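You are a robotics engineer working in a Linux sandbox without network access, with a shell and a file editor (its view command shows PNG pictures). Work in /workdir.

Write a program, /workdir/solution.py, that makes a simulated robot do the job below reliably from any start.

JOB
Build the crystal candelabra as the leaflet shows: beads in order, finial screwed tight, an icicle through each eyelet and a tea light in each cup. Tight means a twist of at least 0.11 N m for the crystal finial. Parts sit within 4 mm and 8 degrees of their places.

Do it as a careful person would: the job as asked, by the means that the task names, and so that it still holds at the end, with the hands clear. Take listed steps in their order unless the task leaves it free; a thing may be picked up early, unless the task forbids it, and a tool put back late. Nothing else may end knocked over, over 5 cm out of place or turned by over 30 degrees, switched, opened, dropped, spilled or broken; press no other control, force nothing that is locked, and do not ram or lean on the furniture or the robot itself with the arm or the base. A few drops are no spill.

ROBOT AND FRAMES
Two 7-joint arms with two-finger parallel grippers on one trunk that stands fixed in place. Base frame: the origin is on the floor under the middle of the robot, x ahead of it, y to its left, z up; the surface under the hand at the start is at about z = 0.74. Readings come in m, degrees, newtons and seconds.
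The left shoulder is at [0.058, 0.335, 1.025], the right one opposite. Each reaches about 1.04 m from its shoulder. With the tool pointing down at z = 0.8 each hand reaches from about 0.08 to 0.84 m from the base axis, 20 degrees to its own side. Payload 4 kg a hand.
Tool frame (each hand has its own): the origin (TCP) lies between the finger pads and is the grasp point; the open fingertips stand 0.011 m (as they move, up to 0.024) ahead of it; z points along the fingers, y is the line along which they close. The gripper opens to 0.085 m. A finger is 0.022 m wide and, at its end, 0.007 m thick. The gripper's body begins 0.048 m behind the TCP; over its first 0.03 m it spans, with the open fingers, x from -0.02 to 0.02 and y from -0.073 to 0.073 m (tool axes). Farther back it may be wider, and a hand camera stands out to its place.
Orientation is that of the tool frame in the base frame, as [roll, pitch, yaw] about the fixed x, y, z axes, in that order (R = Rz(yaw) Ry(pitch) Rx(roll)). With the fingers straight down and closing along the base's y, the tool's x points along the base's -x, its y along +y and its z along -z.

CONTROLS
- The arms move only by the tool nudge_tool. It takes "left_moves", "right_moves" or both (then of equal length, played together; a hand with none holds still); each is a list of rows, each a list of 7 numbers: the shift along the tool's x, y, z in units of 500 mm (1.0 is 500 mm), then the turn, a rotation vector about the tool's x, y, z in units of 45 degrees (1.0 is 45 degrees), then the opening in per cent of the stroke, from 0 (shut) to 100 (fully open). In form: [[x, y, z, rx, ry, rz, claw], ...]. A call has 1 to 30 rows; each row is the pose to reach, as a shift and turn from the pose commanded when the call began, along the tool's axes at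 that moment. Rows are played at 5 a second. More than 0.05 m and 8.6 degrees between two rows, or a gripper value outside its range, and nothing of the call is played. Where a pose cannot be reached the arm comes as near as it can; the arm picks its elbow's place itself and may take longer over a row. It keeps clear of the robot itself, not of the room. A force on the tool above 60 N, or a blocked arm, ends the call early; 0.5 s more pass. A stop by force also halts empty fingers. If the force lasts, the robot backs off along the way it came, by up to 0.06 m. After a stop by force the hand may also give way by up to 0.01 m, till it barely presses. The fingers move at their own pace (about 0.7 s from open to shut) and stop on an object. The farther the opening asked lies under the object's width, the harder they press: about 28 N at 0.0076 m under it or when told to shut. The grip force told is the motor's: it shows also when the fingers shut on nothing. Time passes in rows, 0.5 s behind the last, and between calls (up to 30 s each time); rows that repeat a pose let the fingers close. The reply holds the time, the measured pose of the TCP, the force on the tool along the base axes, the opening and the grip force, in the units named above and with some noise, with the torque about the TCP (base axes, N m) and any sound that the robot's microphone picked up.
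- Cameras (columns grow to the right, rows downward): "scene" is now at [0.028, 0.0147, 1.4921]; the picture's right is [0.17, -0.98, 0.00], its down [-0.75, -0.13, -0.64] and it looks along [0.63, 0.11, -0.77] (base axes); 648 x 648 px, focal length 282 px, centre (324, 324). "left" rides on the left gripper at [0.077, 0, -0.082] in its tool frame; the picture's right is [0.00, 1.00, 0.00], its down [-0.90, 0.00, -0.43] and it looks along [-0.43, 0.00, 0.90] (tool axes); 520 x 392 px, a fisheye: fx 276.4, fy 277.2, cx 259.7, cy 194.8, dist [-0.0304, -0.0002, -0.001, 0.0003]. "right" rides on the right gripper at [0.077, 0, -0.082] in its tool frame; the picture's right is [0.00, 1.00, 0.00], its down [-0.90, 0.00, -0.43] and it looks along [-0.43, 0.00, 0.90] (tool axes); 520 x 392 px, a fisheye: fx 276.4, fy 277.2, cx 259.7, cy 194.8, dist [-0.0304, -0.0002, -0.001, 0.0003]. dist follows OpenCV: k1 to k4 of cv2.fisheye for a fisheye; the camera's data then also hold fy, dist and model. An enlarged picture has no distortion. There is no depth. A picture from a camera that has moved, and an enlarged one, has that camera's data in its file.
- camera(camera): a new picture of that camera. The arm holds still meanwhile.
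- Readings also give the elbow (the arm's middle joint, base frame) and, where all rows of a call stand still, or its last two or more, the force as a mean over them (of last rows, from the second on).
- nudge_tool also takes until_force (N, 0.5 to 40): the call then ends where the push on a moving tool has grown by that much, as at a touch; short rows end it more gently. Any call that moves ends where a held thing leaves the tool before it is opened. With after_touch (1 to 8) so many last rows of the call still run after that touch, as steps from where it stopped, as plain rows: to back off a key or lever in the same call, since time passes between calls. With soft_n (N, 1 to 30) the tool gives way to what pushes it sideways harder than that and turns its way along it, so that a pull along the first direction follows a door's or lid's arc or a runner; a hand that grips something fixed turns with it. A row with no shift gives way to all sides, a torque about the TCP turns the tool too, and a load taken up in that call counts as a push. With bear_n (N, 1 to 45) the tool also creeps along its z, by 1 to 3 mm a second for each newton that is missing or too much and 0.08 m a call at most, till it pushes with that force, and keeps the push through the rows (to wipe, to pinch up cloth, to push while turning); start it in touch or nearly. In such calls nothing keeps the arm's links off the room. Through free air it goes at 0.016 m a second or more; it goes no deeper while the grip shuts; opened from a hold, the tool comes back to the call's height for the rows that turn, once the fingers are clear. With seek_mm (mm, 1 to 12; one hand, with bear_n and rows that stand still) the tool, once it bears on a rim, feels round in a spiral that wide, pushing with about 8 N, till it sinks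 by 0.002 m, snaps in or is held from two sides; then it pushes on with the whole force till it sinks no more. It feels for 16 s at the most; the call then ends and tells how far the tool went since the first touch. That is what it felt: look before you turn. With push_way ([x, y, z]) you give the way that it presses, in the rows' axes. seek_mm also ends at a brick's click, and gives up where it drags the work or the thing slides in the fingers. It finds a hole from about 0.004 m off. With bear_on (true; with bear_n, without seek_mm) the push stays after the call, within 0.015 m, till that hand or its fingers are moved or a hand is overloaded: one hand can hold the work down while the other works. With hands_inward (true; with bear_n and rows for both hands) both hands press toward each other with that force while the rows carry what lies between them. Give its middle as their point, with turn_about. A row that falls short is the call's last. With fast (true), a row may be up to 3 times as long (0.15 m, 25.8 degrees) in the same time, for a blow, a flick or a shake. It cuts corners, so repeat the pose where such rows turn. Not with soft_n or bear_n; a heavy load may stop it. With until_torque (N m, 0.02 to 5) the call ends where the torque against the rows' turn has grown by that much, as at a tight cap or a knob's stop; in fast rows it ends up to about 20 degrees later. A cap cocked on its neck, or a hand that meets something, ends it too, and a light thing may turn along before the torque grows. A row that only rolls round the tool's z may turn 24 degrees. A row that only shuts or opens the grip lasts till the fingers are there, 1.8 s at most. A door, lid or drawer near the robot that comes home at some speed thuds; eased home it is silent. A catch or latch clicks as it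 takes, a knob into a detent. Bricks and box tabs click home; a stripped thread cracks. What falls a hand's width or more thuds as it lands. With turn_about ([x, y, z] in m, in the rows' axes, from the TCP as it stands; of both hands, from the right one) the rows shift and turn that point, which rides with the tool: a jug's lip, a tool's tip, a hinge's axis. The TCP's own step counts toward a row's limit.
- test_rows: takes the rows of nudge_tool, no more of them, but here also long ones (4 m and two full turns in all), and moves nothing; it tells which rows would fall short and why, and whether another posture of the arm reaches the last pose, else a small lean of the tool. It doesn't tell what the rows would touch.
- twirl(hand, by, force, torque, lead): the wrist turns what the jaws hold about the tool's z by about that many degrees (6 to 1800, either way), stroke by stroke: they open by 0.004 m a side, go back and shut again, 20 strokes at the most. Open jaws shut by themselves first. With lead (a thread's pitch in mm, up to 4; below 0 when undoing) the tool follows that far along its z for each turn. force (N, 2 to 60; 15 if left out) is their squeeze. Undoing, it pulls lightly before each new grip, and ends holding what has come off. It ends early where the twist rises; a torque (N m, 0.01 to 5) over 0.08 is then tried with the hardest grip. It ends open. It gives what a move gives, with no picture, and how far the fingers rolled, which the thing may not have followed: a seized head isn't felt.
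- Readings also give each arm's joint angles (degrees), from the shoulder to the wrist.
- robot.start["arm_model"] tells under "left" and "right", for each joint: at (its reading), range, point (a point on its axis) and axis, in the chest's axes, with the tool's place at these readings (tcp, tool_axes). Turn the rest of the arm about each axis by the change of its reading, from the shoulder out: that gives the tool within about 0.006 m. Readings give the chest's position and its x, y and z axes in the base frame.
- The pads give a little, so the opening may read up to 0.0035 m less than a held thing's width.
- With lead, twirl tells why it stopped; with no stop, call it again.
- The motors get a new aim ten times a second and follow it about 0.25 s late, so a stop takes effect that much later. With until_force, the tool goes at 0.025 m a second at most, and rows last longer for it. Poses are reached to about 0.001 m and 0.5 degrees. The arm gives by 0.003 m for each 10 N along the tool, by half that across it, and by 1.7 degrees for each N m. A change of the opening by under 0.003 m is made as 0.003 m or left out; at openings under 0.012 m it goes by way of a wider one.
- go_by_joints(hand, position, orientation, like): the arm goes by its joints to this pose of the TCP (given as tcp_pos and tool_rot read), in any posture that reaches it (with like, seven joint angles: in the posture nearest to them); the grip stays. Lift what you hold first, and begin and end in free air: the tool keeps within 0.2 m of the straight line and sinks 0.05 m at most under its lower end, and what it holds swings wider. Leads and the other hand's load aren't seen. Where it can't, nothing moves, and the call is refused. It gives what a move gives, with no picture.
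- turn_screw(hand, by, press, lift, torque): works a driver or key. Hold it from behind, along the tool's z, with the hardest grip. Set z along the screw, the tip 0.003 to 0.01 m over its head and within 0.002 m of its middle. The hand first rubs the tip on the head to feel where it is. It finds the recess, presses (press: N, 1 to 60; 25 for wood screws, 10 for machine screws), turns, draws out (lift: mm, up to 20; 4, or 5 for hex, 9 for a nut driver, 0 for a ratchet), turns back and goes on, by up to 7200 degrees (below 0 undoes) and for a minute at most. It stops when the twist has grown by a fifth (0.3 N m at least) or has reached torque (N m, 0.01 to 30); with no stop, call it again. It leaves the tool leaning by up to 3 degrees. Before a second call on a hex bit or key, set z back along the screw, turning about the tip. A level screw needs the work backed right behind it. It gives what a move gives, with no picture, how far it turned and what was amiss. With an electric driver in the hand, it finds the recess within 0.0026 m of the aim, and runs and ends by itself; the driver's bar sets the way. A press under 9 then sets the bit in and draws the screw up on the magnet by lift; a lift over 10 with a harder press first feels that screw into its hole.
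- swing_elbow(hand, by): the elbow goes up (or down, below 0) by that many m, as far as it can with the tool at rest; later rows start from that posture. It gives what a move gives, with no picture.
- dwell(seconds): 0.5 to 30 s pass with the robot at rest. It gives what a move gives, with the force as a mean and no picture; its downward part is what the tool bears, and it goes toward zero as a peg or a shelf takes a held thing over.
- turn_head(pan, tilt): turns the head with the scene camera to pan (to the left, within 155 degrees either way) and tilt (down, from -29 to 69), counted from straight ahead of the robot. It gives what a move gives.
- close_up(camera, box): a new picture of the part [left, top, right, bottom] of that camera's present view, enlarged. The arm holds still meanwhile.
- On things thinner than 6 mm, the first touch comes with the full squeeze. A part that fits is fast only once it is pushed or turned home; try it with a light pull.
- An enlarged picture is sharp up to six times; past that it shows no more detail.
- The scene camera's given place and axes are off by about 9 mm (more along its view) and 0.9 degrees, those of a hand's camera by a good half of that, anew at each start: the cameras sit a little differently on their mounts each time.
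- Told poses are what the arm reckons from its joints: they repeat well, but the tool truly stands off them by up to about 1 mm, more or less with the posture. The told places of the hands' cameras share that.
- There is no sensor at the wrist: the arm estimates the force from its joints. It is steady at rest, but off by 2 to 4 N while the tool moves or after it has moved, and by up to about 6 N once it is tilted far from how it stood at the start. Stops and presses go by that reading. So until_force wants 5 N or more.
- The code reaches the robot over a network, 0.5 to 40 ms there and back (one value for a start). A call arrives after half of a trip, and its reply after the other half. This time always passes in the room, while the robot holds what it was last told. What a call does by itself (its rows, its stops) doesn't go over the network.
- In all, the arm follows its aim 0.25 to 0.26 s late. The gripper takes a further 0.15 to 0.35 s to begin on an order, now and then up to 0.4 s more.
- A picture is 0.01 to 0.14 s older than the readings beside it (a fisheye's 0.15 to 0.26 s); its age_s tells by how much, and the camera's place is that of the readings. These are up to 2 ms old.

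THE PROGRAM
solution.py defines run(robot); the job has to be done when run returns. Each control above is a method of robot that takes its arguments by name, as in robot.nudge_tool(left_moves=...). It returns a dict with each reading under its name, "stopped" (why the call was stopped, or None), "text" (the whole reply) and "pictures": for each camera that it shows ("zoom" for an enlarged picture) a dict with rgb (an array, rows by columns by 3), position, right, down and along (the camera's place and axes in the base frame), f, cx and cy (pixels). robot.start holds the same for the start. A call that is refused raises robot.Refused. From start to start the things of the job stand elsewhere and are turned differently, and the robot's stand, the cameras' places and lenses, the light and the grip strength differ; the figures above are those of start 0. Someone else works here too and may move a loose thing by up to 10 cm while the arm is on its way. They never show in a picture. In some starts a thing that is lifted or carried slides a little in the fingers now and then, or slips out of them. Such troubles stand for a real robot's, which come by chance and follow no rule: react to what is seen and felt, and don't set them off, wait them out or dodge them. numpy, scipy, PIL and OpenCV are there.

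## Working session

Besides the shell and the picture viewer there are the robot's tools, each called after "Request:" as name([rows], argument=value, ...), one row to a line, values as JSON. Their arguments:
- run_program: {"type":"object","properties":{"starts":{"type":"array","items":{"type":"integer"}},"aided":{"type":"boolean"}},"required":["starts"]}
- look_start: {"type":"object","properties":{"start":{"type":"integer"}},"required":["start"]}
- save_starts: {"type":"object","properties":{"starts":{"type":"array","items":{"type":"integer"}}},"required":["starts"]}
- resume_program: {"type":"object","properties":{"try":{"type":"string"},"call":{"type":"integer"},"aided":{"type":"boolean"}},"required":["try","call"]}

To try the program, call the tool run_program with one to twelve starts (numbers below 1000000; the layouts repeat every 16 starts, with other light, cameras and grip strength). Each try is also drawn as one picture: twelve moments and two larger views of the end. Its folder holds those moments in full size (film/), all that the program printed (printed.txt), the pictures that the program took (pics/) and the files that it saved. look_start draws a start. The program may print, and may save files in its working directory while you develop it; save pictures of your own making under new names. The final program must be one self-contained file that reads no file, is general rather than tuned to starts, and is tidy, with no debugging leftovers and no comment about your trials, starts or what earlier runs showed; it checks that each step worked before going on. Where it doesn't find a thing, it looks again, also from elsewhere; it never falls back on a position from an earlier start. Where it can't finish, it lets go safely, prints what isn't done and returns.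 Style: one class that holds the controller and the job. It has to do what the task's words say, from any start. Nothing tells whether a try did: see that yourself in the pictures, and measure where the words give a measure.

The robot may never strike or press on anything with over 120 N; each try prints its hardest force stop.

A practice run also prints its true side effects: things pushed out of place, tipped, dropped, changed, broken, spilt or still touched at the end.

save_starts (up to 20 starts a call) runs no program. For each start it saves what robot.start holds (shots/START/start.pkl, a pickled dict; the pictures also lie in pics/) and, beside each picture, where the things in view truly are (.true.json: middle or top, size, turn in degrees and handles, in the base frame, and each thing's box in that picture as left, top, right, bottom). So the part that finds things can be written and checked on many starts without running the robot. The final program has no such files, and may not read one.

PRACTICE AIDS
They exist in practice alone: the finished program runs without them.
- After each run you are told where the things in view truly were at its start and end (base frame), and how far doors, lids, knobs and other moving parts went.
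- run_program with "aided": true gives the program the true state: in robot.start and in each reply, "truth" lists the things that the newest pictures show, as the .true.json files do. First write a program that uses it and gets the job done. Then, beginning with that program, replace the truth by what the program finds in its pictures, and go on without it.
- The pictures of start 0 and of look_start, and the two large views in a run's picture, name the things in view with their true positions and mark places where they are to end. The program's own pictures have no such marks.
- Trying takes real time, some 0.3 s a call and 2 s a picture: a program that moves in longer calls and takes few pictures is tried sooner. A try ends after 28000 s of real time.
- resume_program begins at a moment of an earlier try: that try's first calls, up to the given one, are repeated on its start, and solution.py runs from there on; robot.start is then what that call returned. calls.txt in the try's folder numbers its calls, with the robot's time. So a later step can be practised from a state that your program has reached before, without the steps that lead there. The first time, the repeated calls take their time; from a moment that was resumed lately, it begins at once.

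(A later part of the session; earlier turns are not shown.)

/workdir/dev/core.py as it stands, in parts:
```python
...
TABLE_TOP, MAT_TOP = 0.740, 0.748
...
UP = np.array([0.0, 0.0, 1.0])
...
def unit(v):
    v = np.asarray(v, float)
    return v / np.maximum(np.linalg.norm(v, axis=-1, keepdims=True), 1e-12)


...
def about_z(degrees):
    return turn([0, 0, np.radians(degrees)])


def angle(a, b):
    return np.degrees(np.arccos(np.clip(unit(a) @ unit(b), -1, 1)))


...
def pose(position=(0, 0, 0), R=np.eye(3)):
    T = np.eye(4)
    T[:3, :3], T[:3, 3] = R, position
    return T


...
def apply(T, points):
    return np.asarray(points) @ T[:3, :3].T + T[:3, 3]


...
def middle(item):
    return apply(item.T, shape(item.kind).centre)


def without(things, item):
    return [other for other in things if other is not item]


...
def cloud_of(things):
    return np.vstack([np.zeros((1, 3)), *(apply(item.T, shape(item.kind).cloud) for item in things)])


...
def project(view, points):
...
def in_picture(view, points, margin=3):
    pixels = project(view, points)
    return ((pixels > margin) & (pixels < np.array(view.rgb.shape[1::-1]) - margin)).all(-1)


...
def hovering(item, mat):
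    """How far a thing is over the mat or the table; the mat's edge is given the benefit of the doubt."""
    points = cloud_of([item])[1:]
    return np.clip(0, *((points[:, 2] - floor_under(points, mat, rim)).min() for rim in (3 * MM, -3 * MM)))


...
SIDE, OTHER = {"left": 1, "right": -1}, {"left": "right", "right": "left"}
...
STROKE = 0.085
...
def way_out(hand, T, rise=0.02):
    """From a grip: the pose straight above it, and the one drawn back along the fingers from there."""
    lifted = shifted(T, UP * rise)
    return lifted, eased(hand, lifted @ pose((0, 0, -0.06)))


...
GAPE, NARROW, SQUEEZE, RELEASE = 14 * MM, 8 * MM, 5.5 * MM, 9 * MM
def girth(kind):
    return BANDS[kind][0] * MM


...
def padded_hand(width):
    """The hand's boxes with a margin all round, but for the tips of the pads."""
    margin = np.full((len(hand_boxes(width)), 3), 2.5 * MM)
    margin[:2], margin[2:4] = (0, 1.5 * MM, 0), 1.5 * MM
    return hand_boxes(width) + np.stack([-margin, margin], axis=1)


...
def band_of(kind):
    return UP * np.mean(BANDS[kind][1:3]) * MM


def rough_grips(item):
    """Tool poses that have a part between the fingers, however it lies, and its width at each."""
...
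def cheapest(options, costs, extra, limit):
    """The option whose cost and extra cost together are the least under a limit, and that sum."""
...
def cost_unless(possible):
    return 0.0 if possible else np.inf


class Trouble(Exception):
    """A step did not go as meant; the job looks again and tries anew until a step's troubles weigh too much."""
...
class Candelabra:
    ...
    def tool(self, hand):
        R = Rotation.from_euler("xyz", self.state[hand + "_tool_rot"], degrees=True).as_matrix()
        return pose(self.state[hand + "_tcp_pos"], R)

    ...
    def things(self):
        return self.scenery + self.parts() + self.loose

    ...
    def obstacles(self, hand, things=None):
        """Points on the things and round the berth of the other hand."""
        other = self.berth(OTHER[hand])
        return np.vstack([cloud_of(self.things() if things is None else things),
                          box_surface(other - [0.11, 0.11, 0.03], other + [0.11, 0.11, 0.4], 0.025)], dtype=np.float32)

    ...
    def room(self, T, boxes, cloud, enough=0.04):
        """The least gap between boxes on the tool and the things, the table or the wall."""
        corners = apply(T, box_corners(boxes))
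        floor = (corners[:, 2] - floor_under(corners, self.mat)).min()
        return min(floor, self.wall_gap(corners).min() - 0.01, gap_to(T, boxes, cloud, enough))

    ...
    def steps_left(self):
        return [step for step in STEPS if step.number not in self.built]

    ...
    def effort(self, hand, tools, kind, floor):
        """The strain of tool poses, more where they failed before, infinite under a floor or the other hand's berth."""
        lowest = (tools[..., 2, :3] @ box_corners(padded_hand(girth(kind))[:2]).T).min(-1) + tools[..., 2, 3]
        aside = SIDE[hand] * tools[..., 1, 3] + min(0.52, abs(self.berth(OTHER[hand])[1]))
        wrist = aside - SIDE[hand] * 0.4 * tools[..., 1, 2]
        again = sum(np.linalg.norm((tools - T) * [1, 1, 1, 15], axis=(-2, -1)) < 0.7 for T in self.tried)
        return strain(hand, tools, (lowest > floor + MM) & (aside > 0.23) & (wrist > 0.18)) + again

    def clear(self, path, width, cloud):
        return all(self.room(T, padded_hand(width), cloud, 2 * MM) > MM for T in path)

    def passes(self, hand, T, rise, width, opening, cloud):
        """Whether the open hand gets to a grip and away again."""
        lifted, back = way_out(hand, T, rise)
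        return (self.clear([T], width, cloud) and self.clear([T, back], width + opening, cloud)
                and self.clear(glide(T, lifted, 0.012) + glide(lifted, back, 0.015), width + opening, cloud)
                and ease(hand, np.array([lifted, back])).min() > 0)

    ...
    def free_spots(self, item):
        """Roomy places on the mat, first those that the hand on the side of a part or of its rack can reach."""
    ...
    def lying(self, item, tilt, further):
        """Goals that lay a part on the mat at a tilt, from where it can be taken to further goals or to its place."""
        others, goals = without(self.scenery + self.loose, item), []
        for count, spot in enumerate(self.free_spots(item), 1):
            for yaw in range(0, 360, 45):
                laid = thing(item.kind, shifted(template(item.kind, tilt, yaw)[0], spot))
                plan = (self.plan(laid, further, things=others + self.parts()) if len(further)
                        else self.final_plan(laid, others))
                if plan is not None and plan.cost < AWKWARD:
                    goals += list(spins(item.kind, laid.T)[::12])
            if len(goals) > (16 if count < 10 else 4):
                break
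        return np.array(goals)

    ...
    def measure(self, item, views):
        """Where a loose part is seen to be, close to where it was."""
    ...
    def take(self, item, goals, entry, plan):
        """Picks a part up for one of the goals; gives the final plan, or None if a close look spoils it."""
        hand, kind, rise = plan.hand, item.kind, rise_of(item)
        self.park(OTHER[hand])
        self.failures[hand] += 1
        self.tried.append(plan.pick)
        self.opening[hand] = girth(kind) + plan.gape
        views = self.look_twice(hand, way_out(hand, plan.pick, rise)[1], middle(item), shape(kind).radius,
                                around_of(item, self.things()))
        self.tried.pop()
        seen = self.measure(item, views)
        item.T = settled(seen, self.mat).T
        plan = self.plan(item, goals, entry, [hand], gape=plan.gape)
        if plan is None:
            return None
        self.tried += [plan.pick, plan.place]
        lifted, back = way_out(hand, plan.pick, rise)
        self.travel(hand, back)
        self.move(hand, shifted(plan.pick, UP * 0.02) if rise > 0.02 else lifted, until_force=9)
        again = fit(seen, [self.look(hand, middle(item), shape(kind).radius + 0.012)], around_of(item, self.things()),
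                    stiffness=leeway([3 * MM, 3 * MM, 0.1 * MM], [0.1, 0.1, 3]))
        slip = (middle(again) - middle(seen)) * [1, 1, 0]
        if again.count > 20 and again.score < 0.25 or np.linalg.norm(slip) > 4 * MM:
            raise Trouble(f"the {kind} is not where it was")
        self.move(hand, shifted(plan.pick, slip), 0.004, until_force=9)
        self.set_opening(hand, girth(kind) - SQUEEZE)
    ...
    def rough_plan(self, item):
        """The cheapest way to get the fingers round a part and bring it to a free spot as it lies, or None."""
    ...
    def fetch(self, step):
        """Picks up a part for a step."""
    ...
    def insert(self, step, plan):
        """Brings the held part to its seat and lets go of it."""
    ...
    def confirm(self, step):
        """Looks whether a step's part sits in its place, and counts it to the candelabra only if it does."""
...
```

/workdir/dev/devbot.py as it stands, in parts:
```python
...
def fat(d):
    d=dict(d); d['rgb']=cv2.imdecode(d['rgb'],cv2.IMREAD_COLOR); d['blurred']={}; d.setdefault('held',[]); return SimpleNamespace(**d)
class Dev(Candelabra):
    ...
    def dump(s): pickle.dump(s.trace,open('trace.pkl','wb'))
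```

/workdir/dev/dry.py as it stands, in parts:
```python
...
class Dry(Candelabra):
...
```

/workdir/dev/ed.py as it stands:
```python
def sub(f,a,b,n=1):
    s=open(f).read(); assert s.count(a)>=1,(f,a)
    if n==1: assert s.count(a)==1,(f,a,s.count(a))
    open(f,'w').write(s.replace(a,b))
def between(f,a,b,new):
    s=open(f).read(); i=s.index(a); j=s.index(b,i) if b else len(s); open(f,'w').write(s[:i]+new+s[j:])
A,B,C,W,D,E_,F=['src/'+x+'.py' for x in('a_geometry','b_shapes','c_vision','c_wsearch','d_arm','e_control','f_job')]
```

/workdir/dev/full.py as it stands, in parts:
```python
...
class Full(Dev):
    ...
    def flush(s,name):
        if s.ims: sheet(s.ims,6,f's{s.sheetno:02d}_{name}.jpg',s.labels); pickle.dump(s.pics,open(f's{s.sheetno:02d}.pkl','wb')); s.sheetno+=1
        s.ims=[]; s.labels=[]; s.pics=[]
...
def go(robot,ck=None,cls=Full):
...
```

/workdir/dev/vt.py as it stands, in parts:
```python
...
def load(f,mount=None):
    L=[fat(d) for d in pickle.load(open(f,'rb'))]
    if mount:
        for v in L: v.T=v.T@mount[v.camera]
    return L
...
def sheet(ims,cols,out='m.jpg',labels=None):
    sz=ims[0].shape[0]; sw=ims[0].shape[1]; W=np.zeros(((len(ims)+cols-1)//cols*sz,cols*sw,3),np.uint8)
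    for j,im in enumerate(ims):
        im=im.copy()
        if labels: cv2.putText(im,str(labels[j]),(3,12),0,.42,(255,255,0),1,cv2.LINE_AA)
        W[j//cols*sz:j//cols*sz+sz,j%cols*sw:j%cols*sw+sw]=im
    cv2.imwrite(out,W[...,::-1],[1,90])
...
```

```bash
cd /workdir && python - <<'E'
import sys; sys.path.insert(0,'dev')
from ed import *
sub(F,"""        self.tried.pop()
        seen = self.measure(item, views)
""","""        meant = self.tried.pop()
        seen = self.measure(item, views)
""")
sub(F,"""        if plan is None:
            return None
        self.tried += [plan.pick, plan.place]
""","""        if plan is None:
            self.tried.append(meant)
            return None
        self.tried += [plan.pick, plan.place]
""")
sub(F,"""                plan = (self.plan(laid, further, things""","""                if np.linalg.norm(middle(laid) - middle(item)) < 0.05 and angle(laid.T[:3, 2], item.T[:3, 2]) < 15:
                    continue
                plan = (self.plan(laid, further, things""")
E
bash dev/build.sh; cat dev/devbot.py | head -40; cat dev/upset.py; grep -n "STEP" runs/029_start78/log.txt | sed -n 9,13p;  grep -n "STEP" runs/029_start71/log.txt | sed -n 9,11p; sed -n 1,55p src/c_wsearch.py
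```

```text
import pickle,time,numpy as np,cv2,traceback
import core
from core import *
np.set_printoptions(suppress=True,precision=4,linewidth=200)
def slim(v):
    d=dict(vars(v)); d['blurred']={}; d['rgb']=cv2.imencode('.png',v.rgb)[1]; return d
def fat(d):
    d=dict(d); d['rgb']=cv2.imdecode(d['rgb'],cv2.IMREAD_COLOR); d['blurred']={}; d.setdefault('held',[]); return SimpleNamespace(**d)
class Dev(Candelabra):
    def __init__(s,robot):
        super().__init__(robot); s.n=0; s.trace=[]; s.logf=open('log.txt','w'); s.t0=time.time()
    def log(s,*a):
        print(f'[{s.n} {s.state["time_s"]:.0f}s]',*a,file=s.logf,flush=True)
    def call(s,name,**k):
        s.n+=1
        r=super().call(name,**k)
        s.trace.append((s.n,name,k,{a:b for a,b in r.items() if a not in('pictures','text')}))
        if r.get('stopped'): s.log('STOP',name,r['stopped'])
        return r
    def dump(s): pickle.dump(s.trace,open('trace.pkl','wb'))
# rehearsal: lays parts down gently in overturned poses, forgets them, and lets the job find and right them
from full import *
class Upset(Full):
    def __init__(s,robot):
        super().__init__(robot); k=int(abs(robot.start['left_tcp_pos'][0]*1e4+robot.start['right_tcp_pos'][1]*1e4))%2
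        s.todo=[dict(foot=(60,126),icicle=(62,),light=(90,135)),dict(spacer=(90,),icicle=(62,),cup=(90,160),light=(90,))][k]; s.rng=np.random.default_rng(k)
    def build(s,step):
        tilts=s.todo.pop(step.kind,None)
        if tilts:
            items=[i for i in s.loose if i.kind==step.kind]
            for t in tilts:
                for it in items:
                    goals=np.array([T for spot in islice(s.free_spots(it),5) for yaw in range(0,360,30) for T in spins(it.kind,shifted(template(it.kind,t,yaw)[0],spot))[::12]])
                    s.log('UPSET',it.kind,t)
                    if s.move_to(it,goals): items=[s.loose[-1]]; break
            s.loose=without(s.loose,items[0]); s.flush('upset'); s.log('UPSET done'); s.recover()
        super().build(step)
111:[404 495s] STEP 8 finial real 1198 cpu 83
139:[462 585s] STEP screw
177:[605 863s] STEP 9 icicle real 2495 cpu 92
188:[630 903s] STEP 10 icicle real 2568 cpu 94
199:[654 939s] STEP 11 icicle real 2638 cpu 96
136:[351 485s] STEP screw
174:[494 766s] STEP 9 icicle real 2203 cpu 85
185:[518 804s] STEP 10 icicle real 2284 cpu 87


# ------------------------------------------------------------------------ search

CELL, LAYER = 2 * MM, 4 * MM
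XS, YS = np.arange(-0.26, 0.32, CELL), np.arange(-0.58, 0.62, CELL)
# The layers of the table and the mat, and those of the tops of the base and the racks.
FLOORS, TOPS = (0, 2), (5, 7, 16)
# The tilts at which each kind comes to rest: the usual ones, and those after a fall.
RESTS = {"icicle rack": (0,), "cup rack": (0,), "crown": (0,), "light": (0, 20), "bead": (0,), "cup": (0, 30, 50, 67),
         "foot": (0, 20), "spacer": (0, 25), "finial": (90,), "ball": (), "icicle": ()}
FALLEN = {"light": (70, 90, 110, 135), "bead": (45, 90), "cup": (90, 160, 180), "foot": (128, 180), "spacer": (90,),
          "finial": (0, 70, 110), "ball": (0, 45, 90), "icicle": (86,)}
RACKS = {"icicle rack": 1, "cup rack": 1}
EITHER_END = ("bead", "ball", "spacer")
ROUND = {"bead": 14 * MM, "ball": 19 * MM, "cup": 30 * MM}
YAWS = {"crown": np.arange(0, 90, 6), "base": np.arange(0, 90, 3), "icicle rack": (-3, 0, 3), "cup rack": (-2, 0, 2)}
TEAL = 0.12
TINTS = {"bead": (TEAL, 1), "icicle": (TEAL, 1), "light": (-1, TEAL), "icicle rack": (-1, TEAL), "cup rack": (-1, TEAL)}


def edge_layers(views, frame):
    """For level planes from the table up: the edge directions that the views agree on."""
    heights = TABLE_TOP + LAYER * np.arange(21)
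    sums = np.zeros((len(heights), len(YS), len(XS), 3), np.float32)
    plane = pose([*frame[:2, 3], MAT_TOP + 15 * MM], frame[:3, :3])
    for view in views:
        eye = apply(inverse(plane), view.T[:3, 3])
        corners = (np.array(list(product((0, view.rgb.shape[1]), (0, view.rgb.shape[0])))) - view.centre) / view.f
        rays = np.c_[corners, np.ones(4)] @ (plane[:3, :3].T @ view.T[:3, :3]).T
        spots = eye[:2] + rays[:, :2] * eye[2] / np.maximum(-rays[:, 2:], 0.3)
        low = np.max([spots.min(0), eye[:2] - 1.3 * eye[2], [XS[0] - 0.03, YS[0] - 0.03]], axis=0)
        high = np.min([spots.max(0), eye[:2] + 1.3 * eye[2], [XS[-1] + 0.03, YS[-1] + 0.03]], axis=0)
        if (high - low).min() < 0.02:
            continue
        us, vs = np.arange(low[0], high[0], MM), np.arange(low[1], high[1], MM)
        rgb, valid = top_view(view, plane, us, vs, blur=1)
        dx, dy = (cv2.Sobel(np.sqrt(rgb + 8), -1, *order) / 8 for order in ((1, 0), (0, 1)))
        tensor = [cv2.transform(part, np.ones((1, 3))) for part in (dx * dx - dy * dy, 2 * dx * dy, dx * dx + dy * dy)]
        tensor = cv2.GaussianBlur(cv2.merge(tensor), (0, 0), 1)
        steep = eye[2] ** 2 / (eye[2] ** 2 + (us - eye[0]) ** 2 + (vs[:, None] - eye[1]) ** 2)
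        field = np.dstack([tensor[..., :2] / (tensor[..., 2:] + 0.2 ** 2), np.ones(valid.shape)])
        field = (field * (valid * steep ** 3)[..., None]).astype(np.float32)
        for total, height in zip(sums, heights):
            scale = 1 - (height - plane[2, 3]) / eye[2]
            corner = (eye[:2] + scale * (low - eye[:2]) - [XS[0], YS[0]]) / CELL
            start = np.clip(corner, 0, total.shape[1::-1]).astype(int)
            part = total[start[1]:start[1] + len(vs), start[0]:start[0] + len(us)]
            if part.size:
                part += cv2.warpAffine(field, np.c_[np.eye(2) * scale * MM / CELL, corner - start], part.shape[1::-1])
        view.blurred.clear()
    return np.moveaxis(sums[..., :2] / (sums[..., 2:] + 0.05), -1, 1).copy()


@lru_cache(None)
```

```bash
cd /workdir && sed -n 67,190p src/c_wsearch.py; sed -n 224,285p src/c_wsearch.py
```

```text
def guesses(layers, frame, kind, tilt, floors=FLOORS):
    """Likely poses of a kind at one tilt in edge layers, the likeliest first."""
    best, winner, options = np.zeros(layers.shape[2:], np.float32), np.zeros(layers.shape[2:], int), []
    for floor in FLOORS[1:] if kind in BLOCKS else floors:
        step = 360 if tilt in (0, 180) else 45 if tilt < 30 or kind in ("bead", "ball") else 15
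        for yaw in YAWS.get(kind, range(0, 360, step)):
            T, cells, ways = template(kind, tilt, yaw)
            score = np.zeros_like(best)
            for (i, j, k), way in zip(cells, ways):
                if abs(i) < len(XS) and abs(j) < len(YS) and k + floor < len(layers):
                    target = score[max(0, -j):len(YS) - max(0, j), max(0, -i):len(XS) - max(0, i)]
                    for layer, weight in zip(layers[k + floor], way / len(ways)):
                        cv2.scaleAdd(layer[max(0, j):len(YS) + min(0, j), max(0, i):len(XS) + min(0, i)],
                                     weight, target, target)
            winner[score > best] = len(options)
            np.maximum(best, score, out=best)
            options.append(shifted(T, UP * (TABLE_TOP + floor * LAYER - frame[2, 3])))
    rows, columns = np.nonzero((best == cv2.dilate(best, np.ones((13, 13)))) & (best > 0.15))
    order = np.argsort(-best[rows, columns])[:80]
    return [thing(kind, frame @ shifted(options[winner[j, i]], [XS[i], YS[j], 0]))
            for j, i in zip(rows[order], columns[order])]


def best_views(views, item, count):
    """The pictures of a thing from up to count places, steep ones first and well apart."""
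    centre, radius, places = middle(item), shape(item.kind).radius, {}
    probes = centre + 0.6 * radius * np.array([[0, 0, 0], [1, 0, 0], [-1, 0, 0], [0, 1, 0], [0, -1, 0]])
    for view in views:
        seen = in_picture(view, probes)
        if seen.any():
            seen &= ~behind_hands(probes, view.T[:3, 3], view.hands)
            place = places.setdefault(tuple(np.round(view.T[:3, 3], 2)), SimpleNamespace(views=[], seen=False))
            place.views.append(view)
            place.seen |= seen
    ways = {eye: unit(eye - centre) for eye, place in places.items() if place.seen.sum() >= 3}
    chosen = []
    while ways and len(chosen) < count:
        eye = max(ways, key=lambda eye: min([30, *(angle(ways[eye], way) for _, way in chosen)])
                  - 0.5 * angle(ways[eye], UP))
        chosen.append((eye, ways.pop(eye)))
    return [view for eye, _ in chosen for view in places[eye].views]


def tealness(item, views):
    """How teal a thing's outside looks: near 0 for grey, about 0.4 for the teal crystal."""
    cloud = shape(item.kind).cloud
    points = apply(item.T, cloud[cloud[:, 2] > 0.75 * shape(item.kind).height] if item.kind == "icicle" else cloud)
    points = (points + points.mean(0)) / 2
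    colours = [sample(view, points[None], 1)[0][in_picture(view, points)] for view in views]
    colours = np.vstack([np.zeros((1, 3)), *colours])
    return float(np.median(-warmth(colours)))


def around_of(item, things, gap=0.06):
    """The other things that stand near enough to hide some of a thing."""
    reach = shape(item.kind).radius + gap
    return [other for other in without(things, item)
            if np.linalg.norm((middle(other) - middle(item))[:2]) < shape(other.kind).radius + reach]


def find_axis(item, views, others, step):
    """Refits a thing with a round outline, starting from the directions of its axis that fit best."""
    pivot, tried = UP * ROUND[item.kind], []
    for tilt in range(0, 91, step):
        for yaw in np.linspace(0, 360, max(1, round(360 / step * np.sin(np.radians(tilt)))), endpoint=False):
            R = about_z(yaw) @ about_y(tilt)
            tried.append(thing(item.kind, pose(apply(item.T, pivot) - R @ pivot, R)))
    tried.sort(key=lambda guess: -merit(guess, views, others, MM))
    fits = [fit(guess, views, others, MM, 0.5 * MM) for guess in tried[:6] + [item]]
    return max(fits, key=lambda found: merit(found, views, others, 0.5 * MM))


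def find_lean(item, views, others):
    """Refits a thing, starting from leans to all sides."""
    leans = [np.eye(3)] + [turn(about_z(yaw)[:, 0] * np.radians(16)) for yaw in range(0, 360, 60)]
    fits = [fit(thing(item.kind, turned(item.T, R, middle(item))), views, others, 3 * MM) for R in leans]
    return max(fits, key=lambda found: merit(found, views, others, 0.5 * MM))


def find_detail(item, views, others, near):
    """Shifts a thing onto its edges near a point, starting also from all round it if they do not fit at once."""
    fits = []
    for at in [(0, 0), *around(3.5 * MM, 0), *around(5 * MM, 45)]:
        guess = thing(item.kind, shifted(item.T, [*at, 0]))
        fits.append(fit(guess, views, others, 3 * MM, stiffness=leeway(4 * MM, 0.01), near=near))
        if fits[0].score > 0.55:
            break
    return max(fits, key=lambda found: found.score - np.linalg.norm(found.T - item.T) / 0.1)


def find_tip(item, view, axis):
    """An icicle seen from the side, swung about an axis through its head until its tip lies where the teal ends."""
    head = apply(item.T, band_of("icicle"))
    if not 60 < angle(item.T[:3, 2], view.T[:3, 3] - head) < 100:
        return item
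    swings = np.array(either_way(25, 1))
    poses = [turned(item.T, turn(axis * np.radians(degrees)), head) for degrees in swings]
    across = np.outer(either_way(2 * MM, 0.5 * MM), axis)
    probes = np.array([apply(T, UP * z) + across for T in poses for z in (MM, -MM)])
    teal = np.clip(-warmth(sample(view, probes)).min(1), 0, 0.25)
    contrast = teal[::2] - teal[1::2] - 0.003 * np.abs(swings)
    best = np.argmax(contrast)
    return thing(item.kind, poses[best]) if contrast[best] > 0.08 and abs(swings[best]) > 2 else item


def merit(item, views, others, slack):
    """How many more of a thing's edge points meet an edge than would by chance."""
    total = 0.0
    for view in views:
        points, across = seen_outline(item, view, others)
        if len(points):
            miss, clear = find_edges(view, points, across, slack)
            total += (clear * np.exp(-0.5 * (miss / slack) ** 2) - 0.35).sum()
    return total


def in_place(due, views, others, doubt=1):
    """A thing as it is seen, if that is upright and where it is due; else None.  Far views leave more doubt."""
    seen = fit(due, views, others, 3 * MM, stiffness=leeway(3 * MM, 5))
    off = (middle(seen) - middle(due)) / [3.5 * MM, 3.5 * MM, 6 * MM]
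    there = seen.score > 0.52 - 0.07 * doubt and (due.kind != "icicle" or tealness(seen, views) > TEAL)
    return seen if there and max(np.linalg.norm(off), tilt_of(seen) / 7) < doubt else None



def search(views, layers, mat, wanted, known, earlier, refuted=()):
    """Finds up to the wanted number of each kind: where they were, as they mostly rest, in any way, on other things.
    A find counts less each time that it came to nothing before."""
    def fresh(kind, count, fallen=True, floors=FLOORS):
        stands = [item for item in known if floors == TOPS and item.kind in ("base", *RACKS)]
        taken = found + [item for item in known if not among(item, stands)]
        for tilt in RESTS[kind] + FALLEN.get(kind, ()) * fallen:
            free = (guess for guess in guesses(layers, mat, kind, tilt, floors) if not overlaps(guess, taken, 2 * MM))
            yield from islice((guess for guess in free if not stands or overlaps(guess, stands, 0)), count)

    parts, found = [item for item in known if item.kind in FALLEN], []
    rounds = [(0.55, lambda kind, _: [item for item in earlier if item.kind == kind]),
              (0.60, lambda kind, count: fresh(kind, count + 3, False)),
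              (0.56, lambda kind, count: fresh(kind, count + 6)),
              (0.47, lambda kind, count: chain(fresh(kind, count + 3, floors=TOPS), fresh(kind, count + 30)))]
    for (least, candidates), kind in product(rounds, RESTS):
        missing, fits = wanted.get(kind, 0) - sum(item.kind == kind for item in found), []
        for guess in candidates(kind, missing) if missing else ():
            item = examined(guess, views, mat, known + found)
            item.score -= 0.1 * sum(other.kind == kind and overlaps(item, [other], 0) for other in refuted)
            if item.score > least and not overlaps(item, parts + found, 0):
                rivals = [other for other in fits if overlaps(item, [other], 0)]
                if all(item.score > other.score for other in rivals):
                    fits = [other for other in fits if not among(other, rivals)] + [item]
            if sum(item.score > 0.76 for item in fits) >= missing:
                break
        found += sorted(fits, key=lambda item: -item.score)[:missing]
    return [settled(stood_up(item) if tilt_of(item) < 7 and item.kind != "crown" else item, mat, 10 * MM)
            for item in found]


def examined(guess, views, mat, things):
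    """A guess fitted to its best pictures, scoring more if it rests as usual and nothing if it cannot be that thing."""
    seen, others = best_views(views, guess, 4), around_of(guess, things, 0.02)
    low, high = TINTS.get(guess.kind, (-0.13, TEAL))
    if not low < tealness(guess, seen) < high:
        seen = []
    item = fit(guess, seen, others, 2.5 * MM, 0.7 * MM)
    if item.kind in ROUND and 0.42 < item.score < 0.66:
        item = fit(find_axis(item, best_views(views, item, 3), others, 18), seen, others, MM, 0.7 * MM)
    item.score *= item.score * item.count > 60
    item.score += 0.1 * any(abs(tilt_of(item) - tilt) < 12 for tilt in RESTS[item.kind])
    item.score -= 0.15 * (abs(hovering(item, mat)) > 10 * MM)
    return item


def holes_of(rack):
    """Icicles as they would hang in each hole of their rack."""
    return [thing("icicle", rack.T @ pose(np.array([x, 0, 8]) * MM)) for x in (-63, -21, 21, 63)]


def icicles_in(rack, views):
    """The icicles that hang in their rack."""
    found = []
    for guess in holes_of(rack):
        seen = best_views(views, guess, 4)
        if tealness(guess, seen) > TEAL:
            found.append(fit(guess, seen, [rack], stiffness=leeway([3 * MM, 3 * MM, 1e-5], 0.001)))
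    return found
```

```bash
cd /workdir && cat > dev/drop.py <<'E'
# rehearsal: lets parts fall on their way to the seat, forgets them, and lets the job find them again
from full import *
class Drop(Full):
    TODO=[]; budget=None
    def __init__(s,robot):
        super().__init__(robot); s.state.setdefault('arm_model',pickle.load(open('/workdir/shots/2010/start.pkl','rb'))['arm_model']); s.todo=list(s.TODO)
    def call(s,name,**k):
        if s.budget is not None and name=='nudge_tool' and s.held is not None:
            h=s.held.hand; rows=[list(r) for r in k[h+'_moves']]; p=np.zeros(3)
            for i,r in enumerate(rows):
                s.budget-=np.linalg.norm(np.array(r[:3])*.5-p); p=np.array(r[:3])*.5
                if s.budget<0:
                    s.opening[h]=girth(s.held.kind)+RELEASE; rows=(rows+rows[-1:]*3)[:i+3][:30]
                    rows=[r if j<i-1 else r[:6]+[100*s.opening[h]/STROKE] for j,r in enumerate(rows)]
                    s.budget=None; super().call(name,**{h+'_moves':rows}); s.log('DROPPED',s.held.kind,(s.mat[:3,:3].T@(s.tool(h)[:3,3]-s.built[0].T[:3,3])).round(3)); s.held=None
                    raise Trouble('dropped',0)
        return super().call(name,**k)
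    def build(s,step):
        if s.todo and s.todo[0][0]==step.kind:
            steps=[x for x in s.steps_left() if x.kind==step.kind]
            while s.todo and s.todo[0][0]==step.kind:
                st=steps.pop(0); plan=s.fetch(st); s.budget=s.todo.pop(0)[1]
                try: s.insert(st,plan); s.confirm(st)
                except Trouble as t: s.log('PRINT',t)
                s.budget=None; s.tried=[]; s.failures=Counter()
            s.flush('drop'); pickle.dump({k:getattr(s,k) for k in s.KEEP},open(f'dropped{s.n}.pkl','wb')); raise Trouble('dropped',0)
        super().build(step)
E
cat > solution.py <<'E'
import sys
sys.path.insert(0,'/workdir/dev')
from drop import *
Drop.TODO=[('icicle',.06),('icicle',.14),('icicle',.2),('icicle',.26)]
def run(robot): go(robot,'/workdir/runs/029_start71/ck494.pkl',Drop)
E
```

```text
(no output)
```

Request:
resume_program(try="029_start71", call=494)

```text
start 71: the program ran to its end; ended at 1846 s after 1130 calls; force stops 0; side effects: none; picture: runs/031_start71/film.png
truly, at the start (base frame, m): candelabra base middle [0.533, -0.032, 0.84], turned -100.0 degrees; silver stem foot middle [0.601, -0.199, 0.761], turned 57.0 degrees; teal crystal bead middle [0.485, -0.181, 0.762], turned 74.0 degrees; rhinestone spacer middle [0.621, -0.067, 0.753], turned -25.0 degrees; clear crystal ball middle [0.705, -0.292, 0.759], turned 105.0 degrees; rhinestone spacer middle [0.315, -0.265, 0.753], turned 82.0 degrees; candelabra crown middle [0.633, 0.297, 0.757], turned 88.0 degrees; teal crystal bead middle [0.31, -0.37, 0.762], turned 92.0 degrees; crystal peg cup middle [0.406, -0.042, 0.765], turned -14.0 degrees; gold tea light middle [0.438, 0.388, 0.763], turned -138.0 degrees; teal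 icicle middle [0.524, 0.084, 0.787], turned -100.0 degrees; crystal peg cup middle [0.48, -0.406, 0.765], turned -114.0 degrees; gold tea light middle [0.462, 0.292, 0.767], turned -22.0 degrees; teal icicle middle [0.565, 0.077, 0.787], turned -100.0 degrees; crystal peg cup middle [0.343, -0.04, 0.757], turned -93.0 degrees; gold tea light middle [0.366, 0.134, 0.764], turned -78.0 degrees
truly, at the end (base frame, m): candelabra base middle [0.533, -0.032, 0.84], turned -100.0 degrees; silver stem foot middle [0.533, -0.033, 0.774], turned 62.0 degrees; teal crystal bead middle [0.532, -0.033, 0.801], turned 93.0 degrees; rhinestone spacer middle [0.533, -0.032, 0.82], turned -26.0 degrees; clear crystal ball middle [0.533, -0.033, 0.844], turned 137.0 degrees; rhinestone spacer middle [0.533, -0.032, 0.868], turned -172.0 degrees; candelabra crown middle [0.533, -0.032, 0.882], turned 80.0 degrees; teal crystal bead middle [0.533, -0.032, 0.905], turned -132.0 degrees; crystal peg cup middle [0.626, -0.171, 0.765], turned -63.0 degrees; gold tea light middle [0.438, 0.388, 0.763], turned -138.0 degrees; teal icicle middle [0.597, 0.013, 0.865], turned -104.0 degrees; crystal peg cup middle [0.48, -0.406, 0.765], turned -114.0 degrees; gold tea light middle [0.462, 0.292, 0.767], turned -22.0 degrees; teal icicle middle [0.457, -0.018, 0.759], turned -48.0 degrees; crystal peg cup middle [0.565, -0.251, 0.765], turned -120.0 degrees; gold tea light middle [0.365, 0.134, 0.764], turned -78.0 degrees
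built 10 calls 1130
```

```bash
cd /workdir; grep -v "  fit \|measured" runs/031_start71/log.txt | sed -E 's/(cup|light)\[[^]]*\](@[0-9]+)? //g' | cut -c1-170 | tail -50; ls runs/031_start71; cat dev/vt.py | head -50
```

```text
[11 787s] PRINT dropped
[11 787s] take icicle [0.564 0.076 0.788] tilt 0 seat right 0 0.6
[21 804s]  took pitch 0 lift 0 lean 0,0 drop 0 w 0.0152 F 16.2
[22 806s] HEARD thud
[22 806s] DROPPED icicle [-0.048  0.003  0.252]
[22 806s] PRINT dropped
[22 806s] take icicle [0.606 0.069 0.788] tilt 0 seat left 0 0.6
[33 828s]  took pitch 0 lift 0 lean 0,0 drop 0 w 0.0156 F 24.7
[34 831s] HEARD thud
[34 831s] DROPPED icicle [-0.004 -0.003  0.334]
[34 831s] PRINT dropped
[34 831s] take icicle [0.647 0.062 0.788] tilt 0 seat left 0 0.9
[44 847s]  took pitch 0 lift 0 lean 0,0 drop 0 w 0.0152 F 24.8
[45 851s] HEARD thud
[45 851s] DROPPED icicle [ 0.025 -0.095  0.22 ]
[45 851s] PRINT dropped
[45 851s] PRINT Looking again: dropped
[155 937s] world icicle[0.523, 0.083] icicle[0.456, -0.018]@96 icicle[0.53, -0.164]@82 base[0.532, -0.033] missing {'icicle': 1}
[272 1031s] world icicle[0.522, 0.083] icicle[0.53, -0.164]@81 icicle[0.457, -0.018]@98 base[0.532, -0.033] missing {'icicle': 1}
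[388 1121s] world icicle[0.522, 0.083] icicle[0.53, -0.164]@83 icicle[0.456, -0.018]@96 base[0.532, -0.033] missing {'icicle': 1}
[388 1121s] STEP 9 icicle real 589 cpu 60
[388 1121s] take icicle [0.522 0.083 0.788] tilt 0 seat left 0 0.4
[399 1154s]  took pitch 0 lift 0 lean 0,0 drop 0 w 0.0152 F 25.0
[407 1165s]  lower left 0.6 off [ 0.1 -0.1] [-1.6, 0.8, 1.9]
[413 1172s] STEP 10 icicle real 653 cpu 61
[413 1172s] take icicle [ 0.53  -0.164  0.753] tilt 83 seat right 36 6.2
[424 1194s]  took pitch 45 lift -9 lean 40,45 drop 9 w 0.0152 F 25.1
[434 1213s]  lower left -1.3 off [ 0.2 -0.3] [1.6, -0.8, 0.7]
[440 1220s] STEP 11 icicle real 738 cpu 63
[440 1220s] take cup [ 0.405 -0.042  0.766] tilt 0 aside right 12 1.0
[450 1242s]  took pitch 12 lift 0 lean 12,12 drop 0 w 0.0453 F 24.1
[455 1252s]  lower left -0.4 off [0.7 0. ] [2.7, -0.2, 0.9]
[457 1256s] take light [0.399 0.059 0.767] tilt 0 aside right 0 1.0
[467 1283s]  took pitch 0 lift -3.5 lean 0,0 drop 0 w 0.0368 F 16.1
[472 1291s]  lower left -1.2 off [ 0.6 -0.1] [2.2, 0.9, 0.3]
[474 1294s] take cup [ 0.342 -0.039  0.758] tilt 0 aside right -12 0.6
[485 1323s]  took pitch -12 lift 0 lean 12,12 drop 0 w 0.0465 F 24.2
[490 1332s]  lower left -0.2 off [-0.3  0.7] [2.3, -0.9, 0.0]
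[492 1336s] PRINT Looking again: the icicle cannot be reached
[592 1407s] world icicle[0.456, -0.018]@96 base[0.532, -0.033] missing {'icicle': 1}
[700 1488s] world icicle[0.456, -0.017]@96 base[0.532, -0.031] missing {'icicle': 1}
[807 1567s] world icicle[0.456, -0.018]@97 base[0.532, -0.032] missing {'icicle': 1}
[807 1567s] STEP 11 icicle real 1395 cpu 151
[807 1567s] PRINT Looking again: the icicle cannot be reached
[909 1658s] world icicle[0.456, -0.018]@96 base[0.532, -0.033] missing {'icicle': 1}
[1019 1745s] world base[0.532, -0.033] missing {'icicle': 2}
[1127 1828s] world base[0.532, -0.033] missing {'icicle': 2}
[1127 1828s] STEP 11 icicle real 1898 cpu 214
[1127 1828s] PRINT Looking again: no icicle was found
[1130 1846s] PRINT Not done: icicle, icicle, cup, cup, cup, cup, light, light, light, light
calls.txt
ck1127.pkl
ck388.pkl
ck413.pkl
ck440.pkl
ck807.pkl
dropped45.pkl
film
film.png
log.txt
pics
printed.txt
s00.pkl
s00_drop.jpg
s01.pkl
s01_icicle.jpg
s02.pkl
s02_icicle.jpg
s03.pkl
s03_icicle.jpg
s04.pkl
s04_icicle.jpg
s05.pkl
s05_icicle.jpg
scan10.pkl
scan2.pkl
scan3.pkl
scan4.pkl
scan5.pkl
scan6.pkl
scan7.pkl
scan8.pkl
scan9.pkl
solution.py
trace.pkl
import sys,os; sys.path.insert(0,'/workdir/dev')
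from devbot import *
def load(f,mount=None):
    L=[fat(d) for d in pickle.load(open(f,'rb'))]
    if mount:
        for v in L: v.T=v.T@mount[v.camera]
    return L
def draw(v,items,others=(),size=None,crop=None,col=(255,0,0)):
    k=2; im=cv2.resize(v.rgb,None,fx=k,fy=k,interpolation=cv2.INTER_CUBIC)
    for it in items:
        p,a=seen_outline(it,v,[o for o in others if o is not it])
        for q in project(v,p): cv2.circle(im,(int(round((q[0]+.5)*k*16-8)),int(round((q[1]+.5)*k*16-8))),26,col,-1,cv2.LINE_AA,4)
    if crop is not None:
        c=(project(v,crop[0])+.5)*k; r=v.f*crop[1]/np.linalg.norm(crop[0]-v.T[:3,3])*k
        im=cv2.warpAffine(im,np.array([[size/2/r,0,size/2-c[0]*size/2/r],[0,size/2/r,size/2-c[1]*size/2/r]]),(size,size),flags=cv2.INTER_LINEAR)
    return im if size is None else cv2.resize(im,(size,size),interpolation=cv2.INTER_AREA)
def sheet(ims,cols,out='m.jpg',labels=None):
    sz=ims[0].shape[0]; sw=ims[0].shape[1]; W=np.zeros(((len(ims)+cols-1)//cols*sz,cols*sw,3),np.uint8)
    for j,im in enumerate(ims):
        im=im.copy()
        if labels: cv2.putText(im,str(labels[j]),(3,12),0,.42,(255,255,0),1,cv2.LINE_AA)
        W[j//cols*sz:j//cols*sz+sz,j%cols*sw:j%cols*sw+sw]=im
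    cv2.imwrite(out,W[...,::-1],[1,90])
def tilt(it): return angle(it.T[:3,2],UP)
MOUNT=pickle.load(open('/workdir/dev/mounts.pkl','rb'))
def old(run,s=0):
    out=[]
    for e in pickle.load(open(f'/workdir/runs/{run}_start{s}/log.pkl','rb')):
        p=e['pic']; P=e['pose']
        v=SimpleNamespace(rgb=p['rgb'],f=p['f'],centre=np.array([p['cx'],p['cy']])-.5,T=told_pose(p)@MOUNT[s][e['hand']],blurred={},camera=e['hand'],hands=[],tag=e['tag'],pose=P,w=e['w'])
        out.append(v)
    return out
def ortho(v,O,ex,ey,xr,yr,size,grid=5,label=1):
    res=max(xr[1]-xr[0],yr[1]-yr[0])/size
    xs=xr[0]+(np.arange(size)+.5)*res; ys=yr[1]-(np.arange(size)+.5)*res
    X=O+(xs[None,:,None]*ex+ys[:,None,None]*ey)*MM
    im=cv2.remap(v.rgb,project(v,X).astype('f4'),None,cv2.INTER_CUBIC); o=im.copy()
    for g in np.arange(np.ceil(xr[0]/grid),xs[-1]/grid):
        c=int((g*grid-xr[0])/res); cv2.line(o,(c,0),(c,size),(255,0,0) if g==0 else (0,160,255),1)
        if g%label==0: cv2.putText(im,f'{g*grid:.0f}',(c-6,10),0,0.36,(255,0,0))
    for g in np.arange(np.ceil(ys[-1]/grid),yr[1]/grid):
        c=int((yr[1]-g*grid)/res); cv2.line(o,(0,c),(size,c),(255,0,0) if g==0 else (0,160,255),1)
        if g%label==0: cv2.putText(im,f'{g*grid:.0f}',(0,c),0,0.36,(255,0,0))
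    return cv2.addWeighted(im,0.75,o,0.25,0)
def tomo(pairs,rmax,zr,size=390,profile=None,at=(0,0),phis=None):
    res=max(rmax,zr[1]-zr[0])/size
    n=size//2; rs=(np.arange(n)+.5)*res*2; zs=zr[1]-(np.arange(n)+.5)*res*2
    acc=np.zeros((n,n)); cnt=0
    for v,T in pairs:
        g=cv2.GaussianBlur(np.sqrt(v.rgb.astype('f4')+8),(0,0),1.0); gx=cv2.Sobel(g,-1,1,0); gy=cv2.Sobel(g,-1,0,1)
```

```bash
cd /workdir && cat > dev/atbase.py <<'E'
# views of the candelabra from a saved scan: python dev/atbase.py run scanN [radius]
from vt import *
S=pickle.load(open(f'/workdir/runs/{sys.argv[1]}/scan{sys.argv[2]}.pkl','rb')); V=[fat(d) for d in S['views']]; b=S['built'][0]; R=float(sys.argv[3]) if len(sys.argv)>3 else .16
c=b.T[:3,3]+UP*.04; eyes={}
for v in V: eyes.setdefault(tuple(v.T[:3,3].round(2)),[]).append(v)
ims=[]
for e,vs in eyes.items():
    z=unit(c-e); x=unit(np.cross(z,S['mat'][:3,0])); y=np.cross(z,x); g=np.linspace(-R,R,426); X=c+g[None,:,None]*x+g[:,None,None]*y; im=np.zeros((426,426,3),np.uint8)
    for v in vs:
        m=in_picture(v,X.reshape(-1,3)).reshape(426,426); im[m]=cv2.remap(v.rgb,project(v,X).astype('f4'),None,cv2.INTER_AREA)[m]
    ims.append((im.any(-1).mean()-angle(z,-UP)/150,im))
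sheet([i for _,i in sorted(ims,key=lambda p:-p[0])[:6]],3,'/tmp/atbase.jpg')
E
python dev/atbase.py 031_start71 2
```

```text
(no output)
```

View /tmp/atbase.jpg

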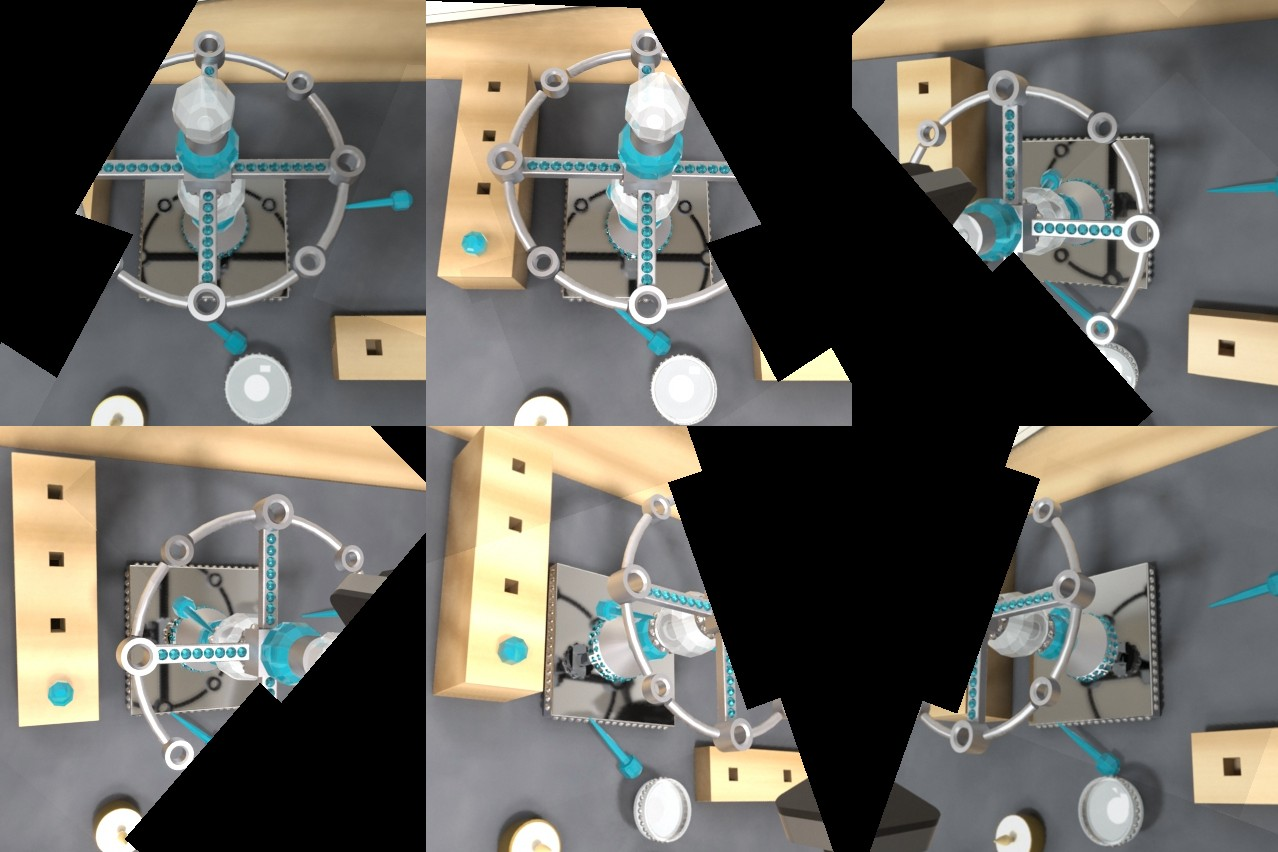

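```bash
cd /workdir && cat > /tmp/why.py <<'E'
import sys; sys.path.insert(0,'/workdir/dev')
from dry import *
c=Dry(7); vars(c).update(pickle.load(open('/workdir/runs/031_start71/ck807.pkl','rb'))); it=next(i for i in c.loose if i.kind=='icicle')
t=time.time(); picks,widths=rough_grips(it); print(len(picks),time.time()-t,hovering(it,c.mat),apply(it.T,band_of('icicle')),apply(it.T,[0,0,0]))
for hand in SIDE:
    cloud=c.obstacles(hand,without(c.things(),it)); e=c.effort(hand,picks,'icicle',TABLE_TOP); C=Counter(); t=time.time()
    for T,w,k in zip(picks,widths,e):
        lifted,back=way_out(hand,T) if k<np.inf else (T,T)
        at=c.clear([T],w+RELEASE,cloud)
        if at: C[(k<np.inf,c.clear([lifted],w+RELEASE,cloud),c.clear([back],w+RELEASE,cloud),c.clear([T@pose((0,0,-.06))],w+RELEASE,cloud),tuple(T[:3,2].round(1)))]+=1
    print(hand,np.isfinite(e).sum(),f'{time.time()-t:.0f}s'); 
    for k,v in sorted(C.items(),reverse=True)[:14]: print('  ',[bool(x) for x in k[:4]],np.array(k[4]),v)
E
python /tmp/why.py
```

```text
2938 0.3516957759857178 0.0 [ 0.4399 -0.0326  0.7557] [0.4795 0.0035 0.7622]
left 2194 3s
   [True, True, True, True] [ 0.7  0.2 -0.7] 3
   [True, True, True, True] [ 0.7  0.  -0.7] 5
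   [True, True, True, True] [ 0.7 -0.2 -0.7] 4
   [True, True, True, True] [ 0.7 -0.3 -0.7] 4
   [True, True, True, True] [ 0.6  0.1 -0.8] 5
   [True, True, True, True] [ 0.6  0.  -0.8] 5
   [True, True, True, True] [ 0.6 -0.1 -0.8] 6
   [True, True, True, True] [ 0.5  0.2 -0.8] 1
   [True, True, True, True] [ 0.5 -0.2 -0.8] 4
   [True, False, True, True] [ 0.6  0.  -0.8] 1
   [True, False, True, True] [ 0.5 -0.2 -0.8] 2
   [False, True, True, True] [ 0.7  0.3 -0.7] 6
   [False, True, True, True] [ 0.7  0.2 -0.7] 7
   [False, True, True, True] [ 0.7 -0.  -0.7] 5
right 2147 3s
   [True, True, True, True] [ 0.7  0.  -0.7] 6
   [True, True, True, True] [ 0.7 -0.2 -0.7] 4
   [True, True, True, True] [ 0.7 -0.3 -0.7] 2
   [True, True, True, True] [ 0.6  0.  -0.8] 4
   [True, True, True, True] [ 0.6 -0.1 -0.8] 5
   [True, True, True, True] [ 0.5 -0.2 -0.8] 4
   [True, False, True, True] [ 0.6  0.  -0.8] 2
   [True, False, True, True] [ 0.5 -0.2 -0.8] 1
   [False, True, True, True] [ 0.7  0.3 -0.7] 6
   [False, True, True, True] [ 0.7  0.2 -0.7] 10
   [False, True, True, True] [ 0.7 -0.  -0.7] 4
   [False, True, True, True] [ 0.7 -0.2 -0.7] 3
   [False, True, True, True] [ 0.7 -0.3 -0.7] 4
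   [False, True, True, True] [ 0.6  0.4 -0.7] 4
```

```bash
cd /workdir && head -4 /tmp/why.py > /tmp/why2.py && cat >> /tmp/why2.py <<'E'
print(c.rough_plan(it))
spots=list(c.free_spots(it)); foot=np.r_[middle(it)[:2],cloud_of([it])[1:,2].min()]; print(len(spots),foot)
moves=np.array([pose(spot, about_z(yaw)) @ pose(-foot) for spot in spots for yaw in range(0, 360, 30)])
for hand in SIDE:
    cloud=c.obstacles(hand,without(c.things(),it)); costs=c.effort(hand,picks,'icicle',TABLE_TOP)+widths/.03
    i,cost=cheapest(range(len(picks)),costs,lambda i:cost_unless(c.passes(hand,picks[i],.02,widths[i],RELEASE,cloud)),np.inf)
    print(hand,cost,widths[i],picks[i].round(3)); e=c.effort(hand,moves@picks[i],'icicle',MAT_TOP); print(np.isfinite(e).sum(),[round(c.room(T,padded_hand(widths[i]+w),cloud)*1e3,1) for T in (moves@picks[i])[:3] for w in(0,RELEASE,GAPE)])
E
python /tmp/why2.py
```

```text
2938 0.3294394016265869 0.0 [ 0.4399 -0.0326  0.7557] [0.4795 0.0035 0.7622]
None
24 [ 0.4562 -0.0178  0.748 ]
left 2.3038625399922057 0.033 [[-0.791  0.208  0.575  0.431]
 [ 0.168  0.978 -0.122 -0.023]
 [-0.588  0.    -0.809  0.774]
 [ 0.     0.     0.     1.   ]]
0 [np.float64(1.1), np.float64(2.0), np.float64(2.6), np.float64(-6.2), np.float64(-6.2), np.float64(-6.2), np.float64(-18.8), np.float64(-18.8), np.float64(-18.8)]
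right 2.626268783925429 0.033 [[-0.791  0.208  0.575  0.431]
 [ 0.168  0.978 -0.122 -0.023]
 [-0.588  0.    -0.809  0.774]
 [ 0.     0.     0.     1.   ]]
0 [np.float64(1.1), np.float64(2.0), np.float64(2.6), np.float64(-6.2), np.float64(-6.2), np.float64(-6.2), np.float64(-18.8), np.float64(-18.8), np.float64(-18.8)]
```

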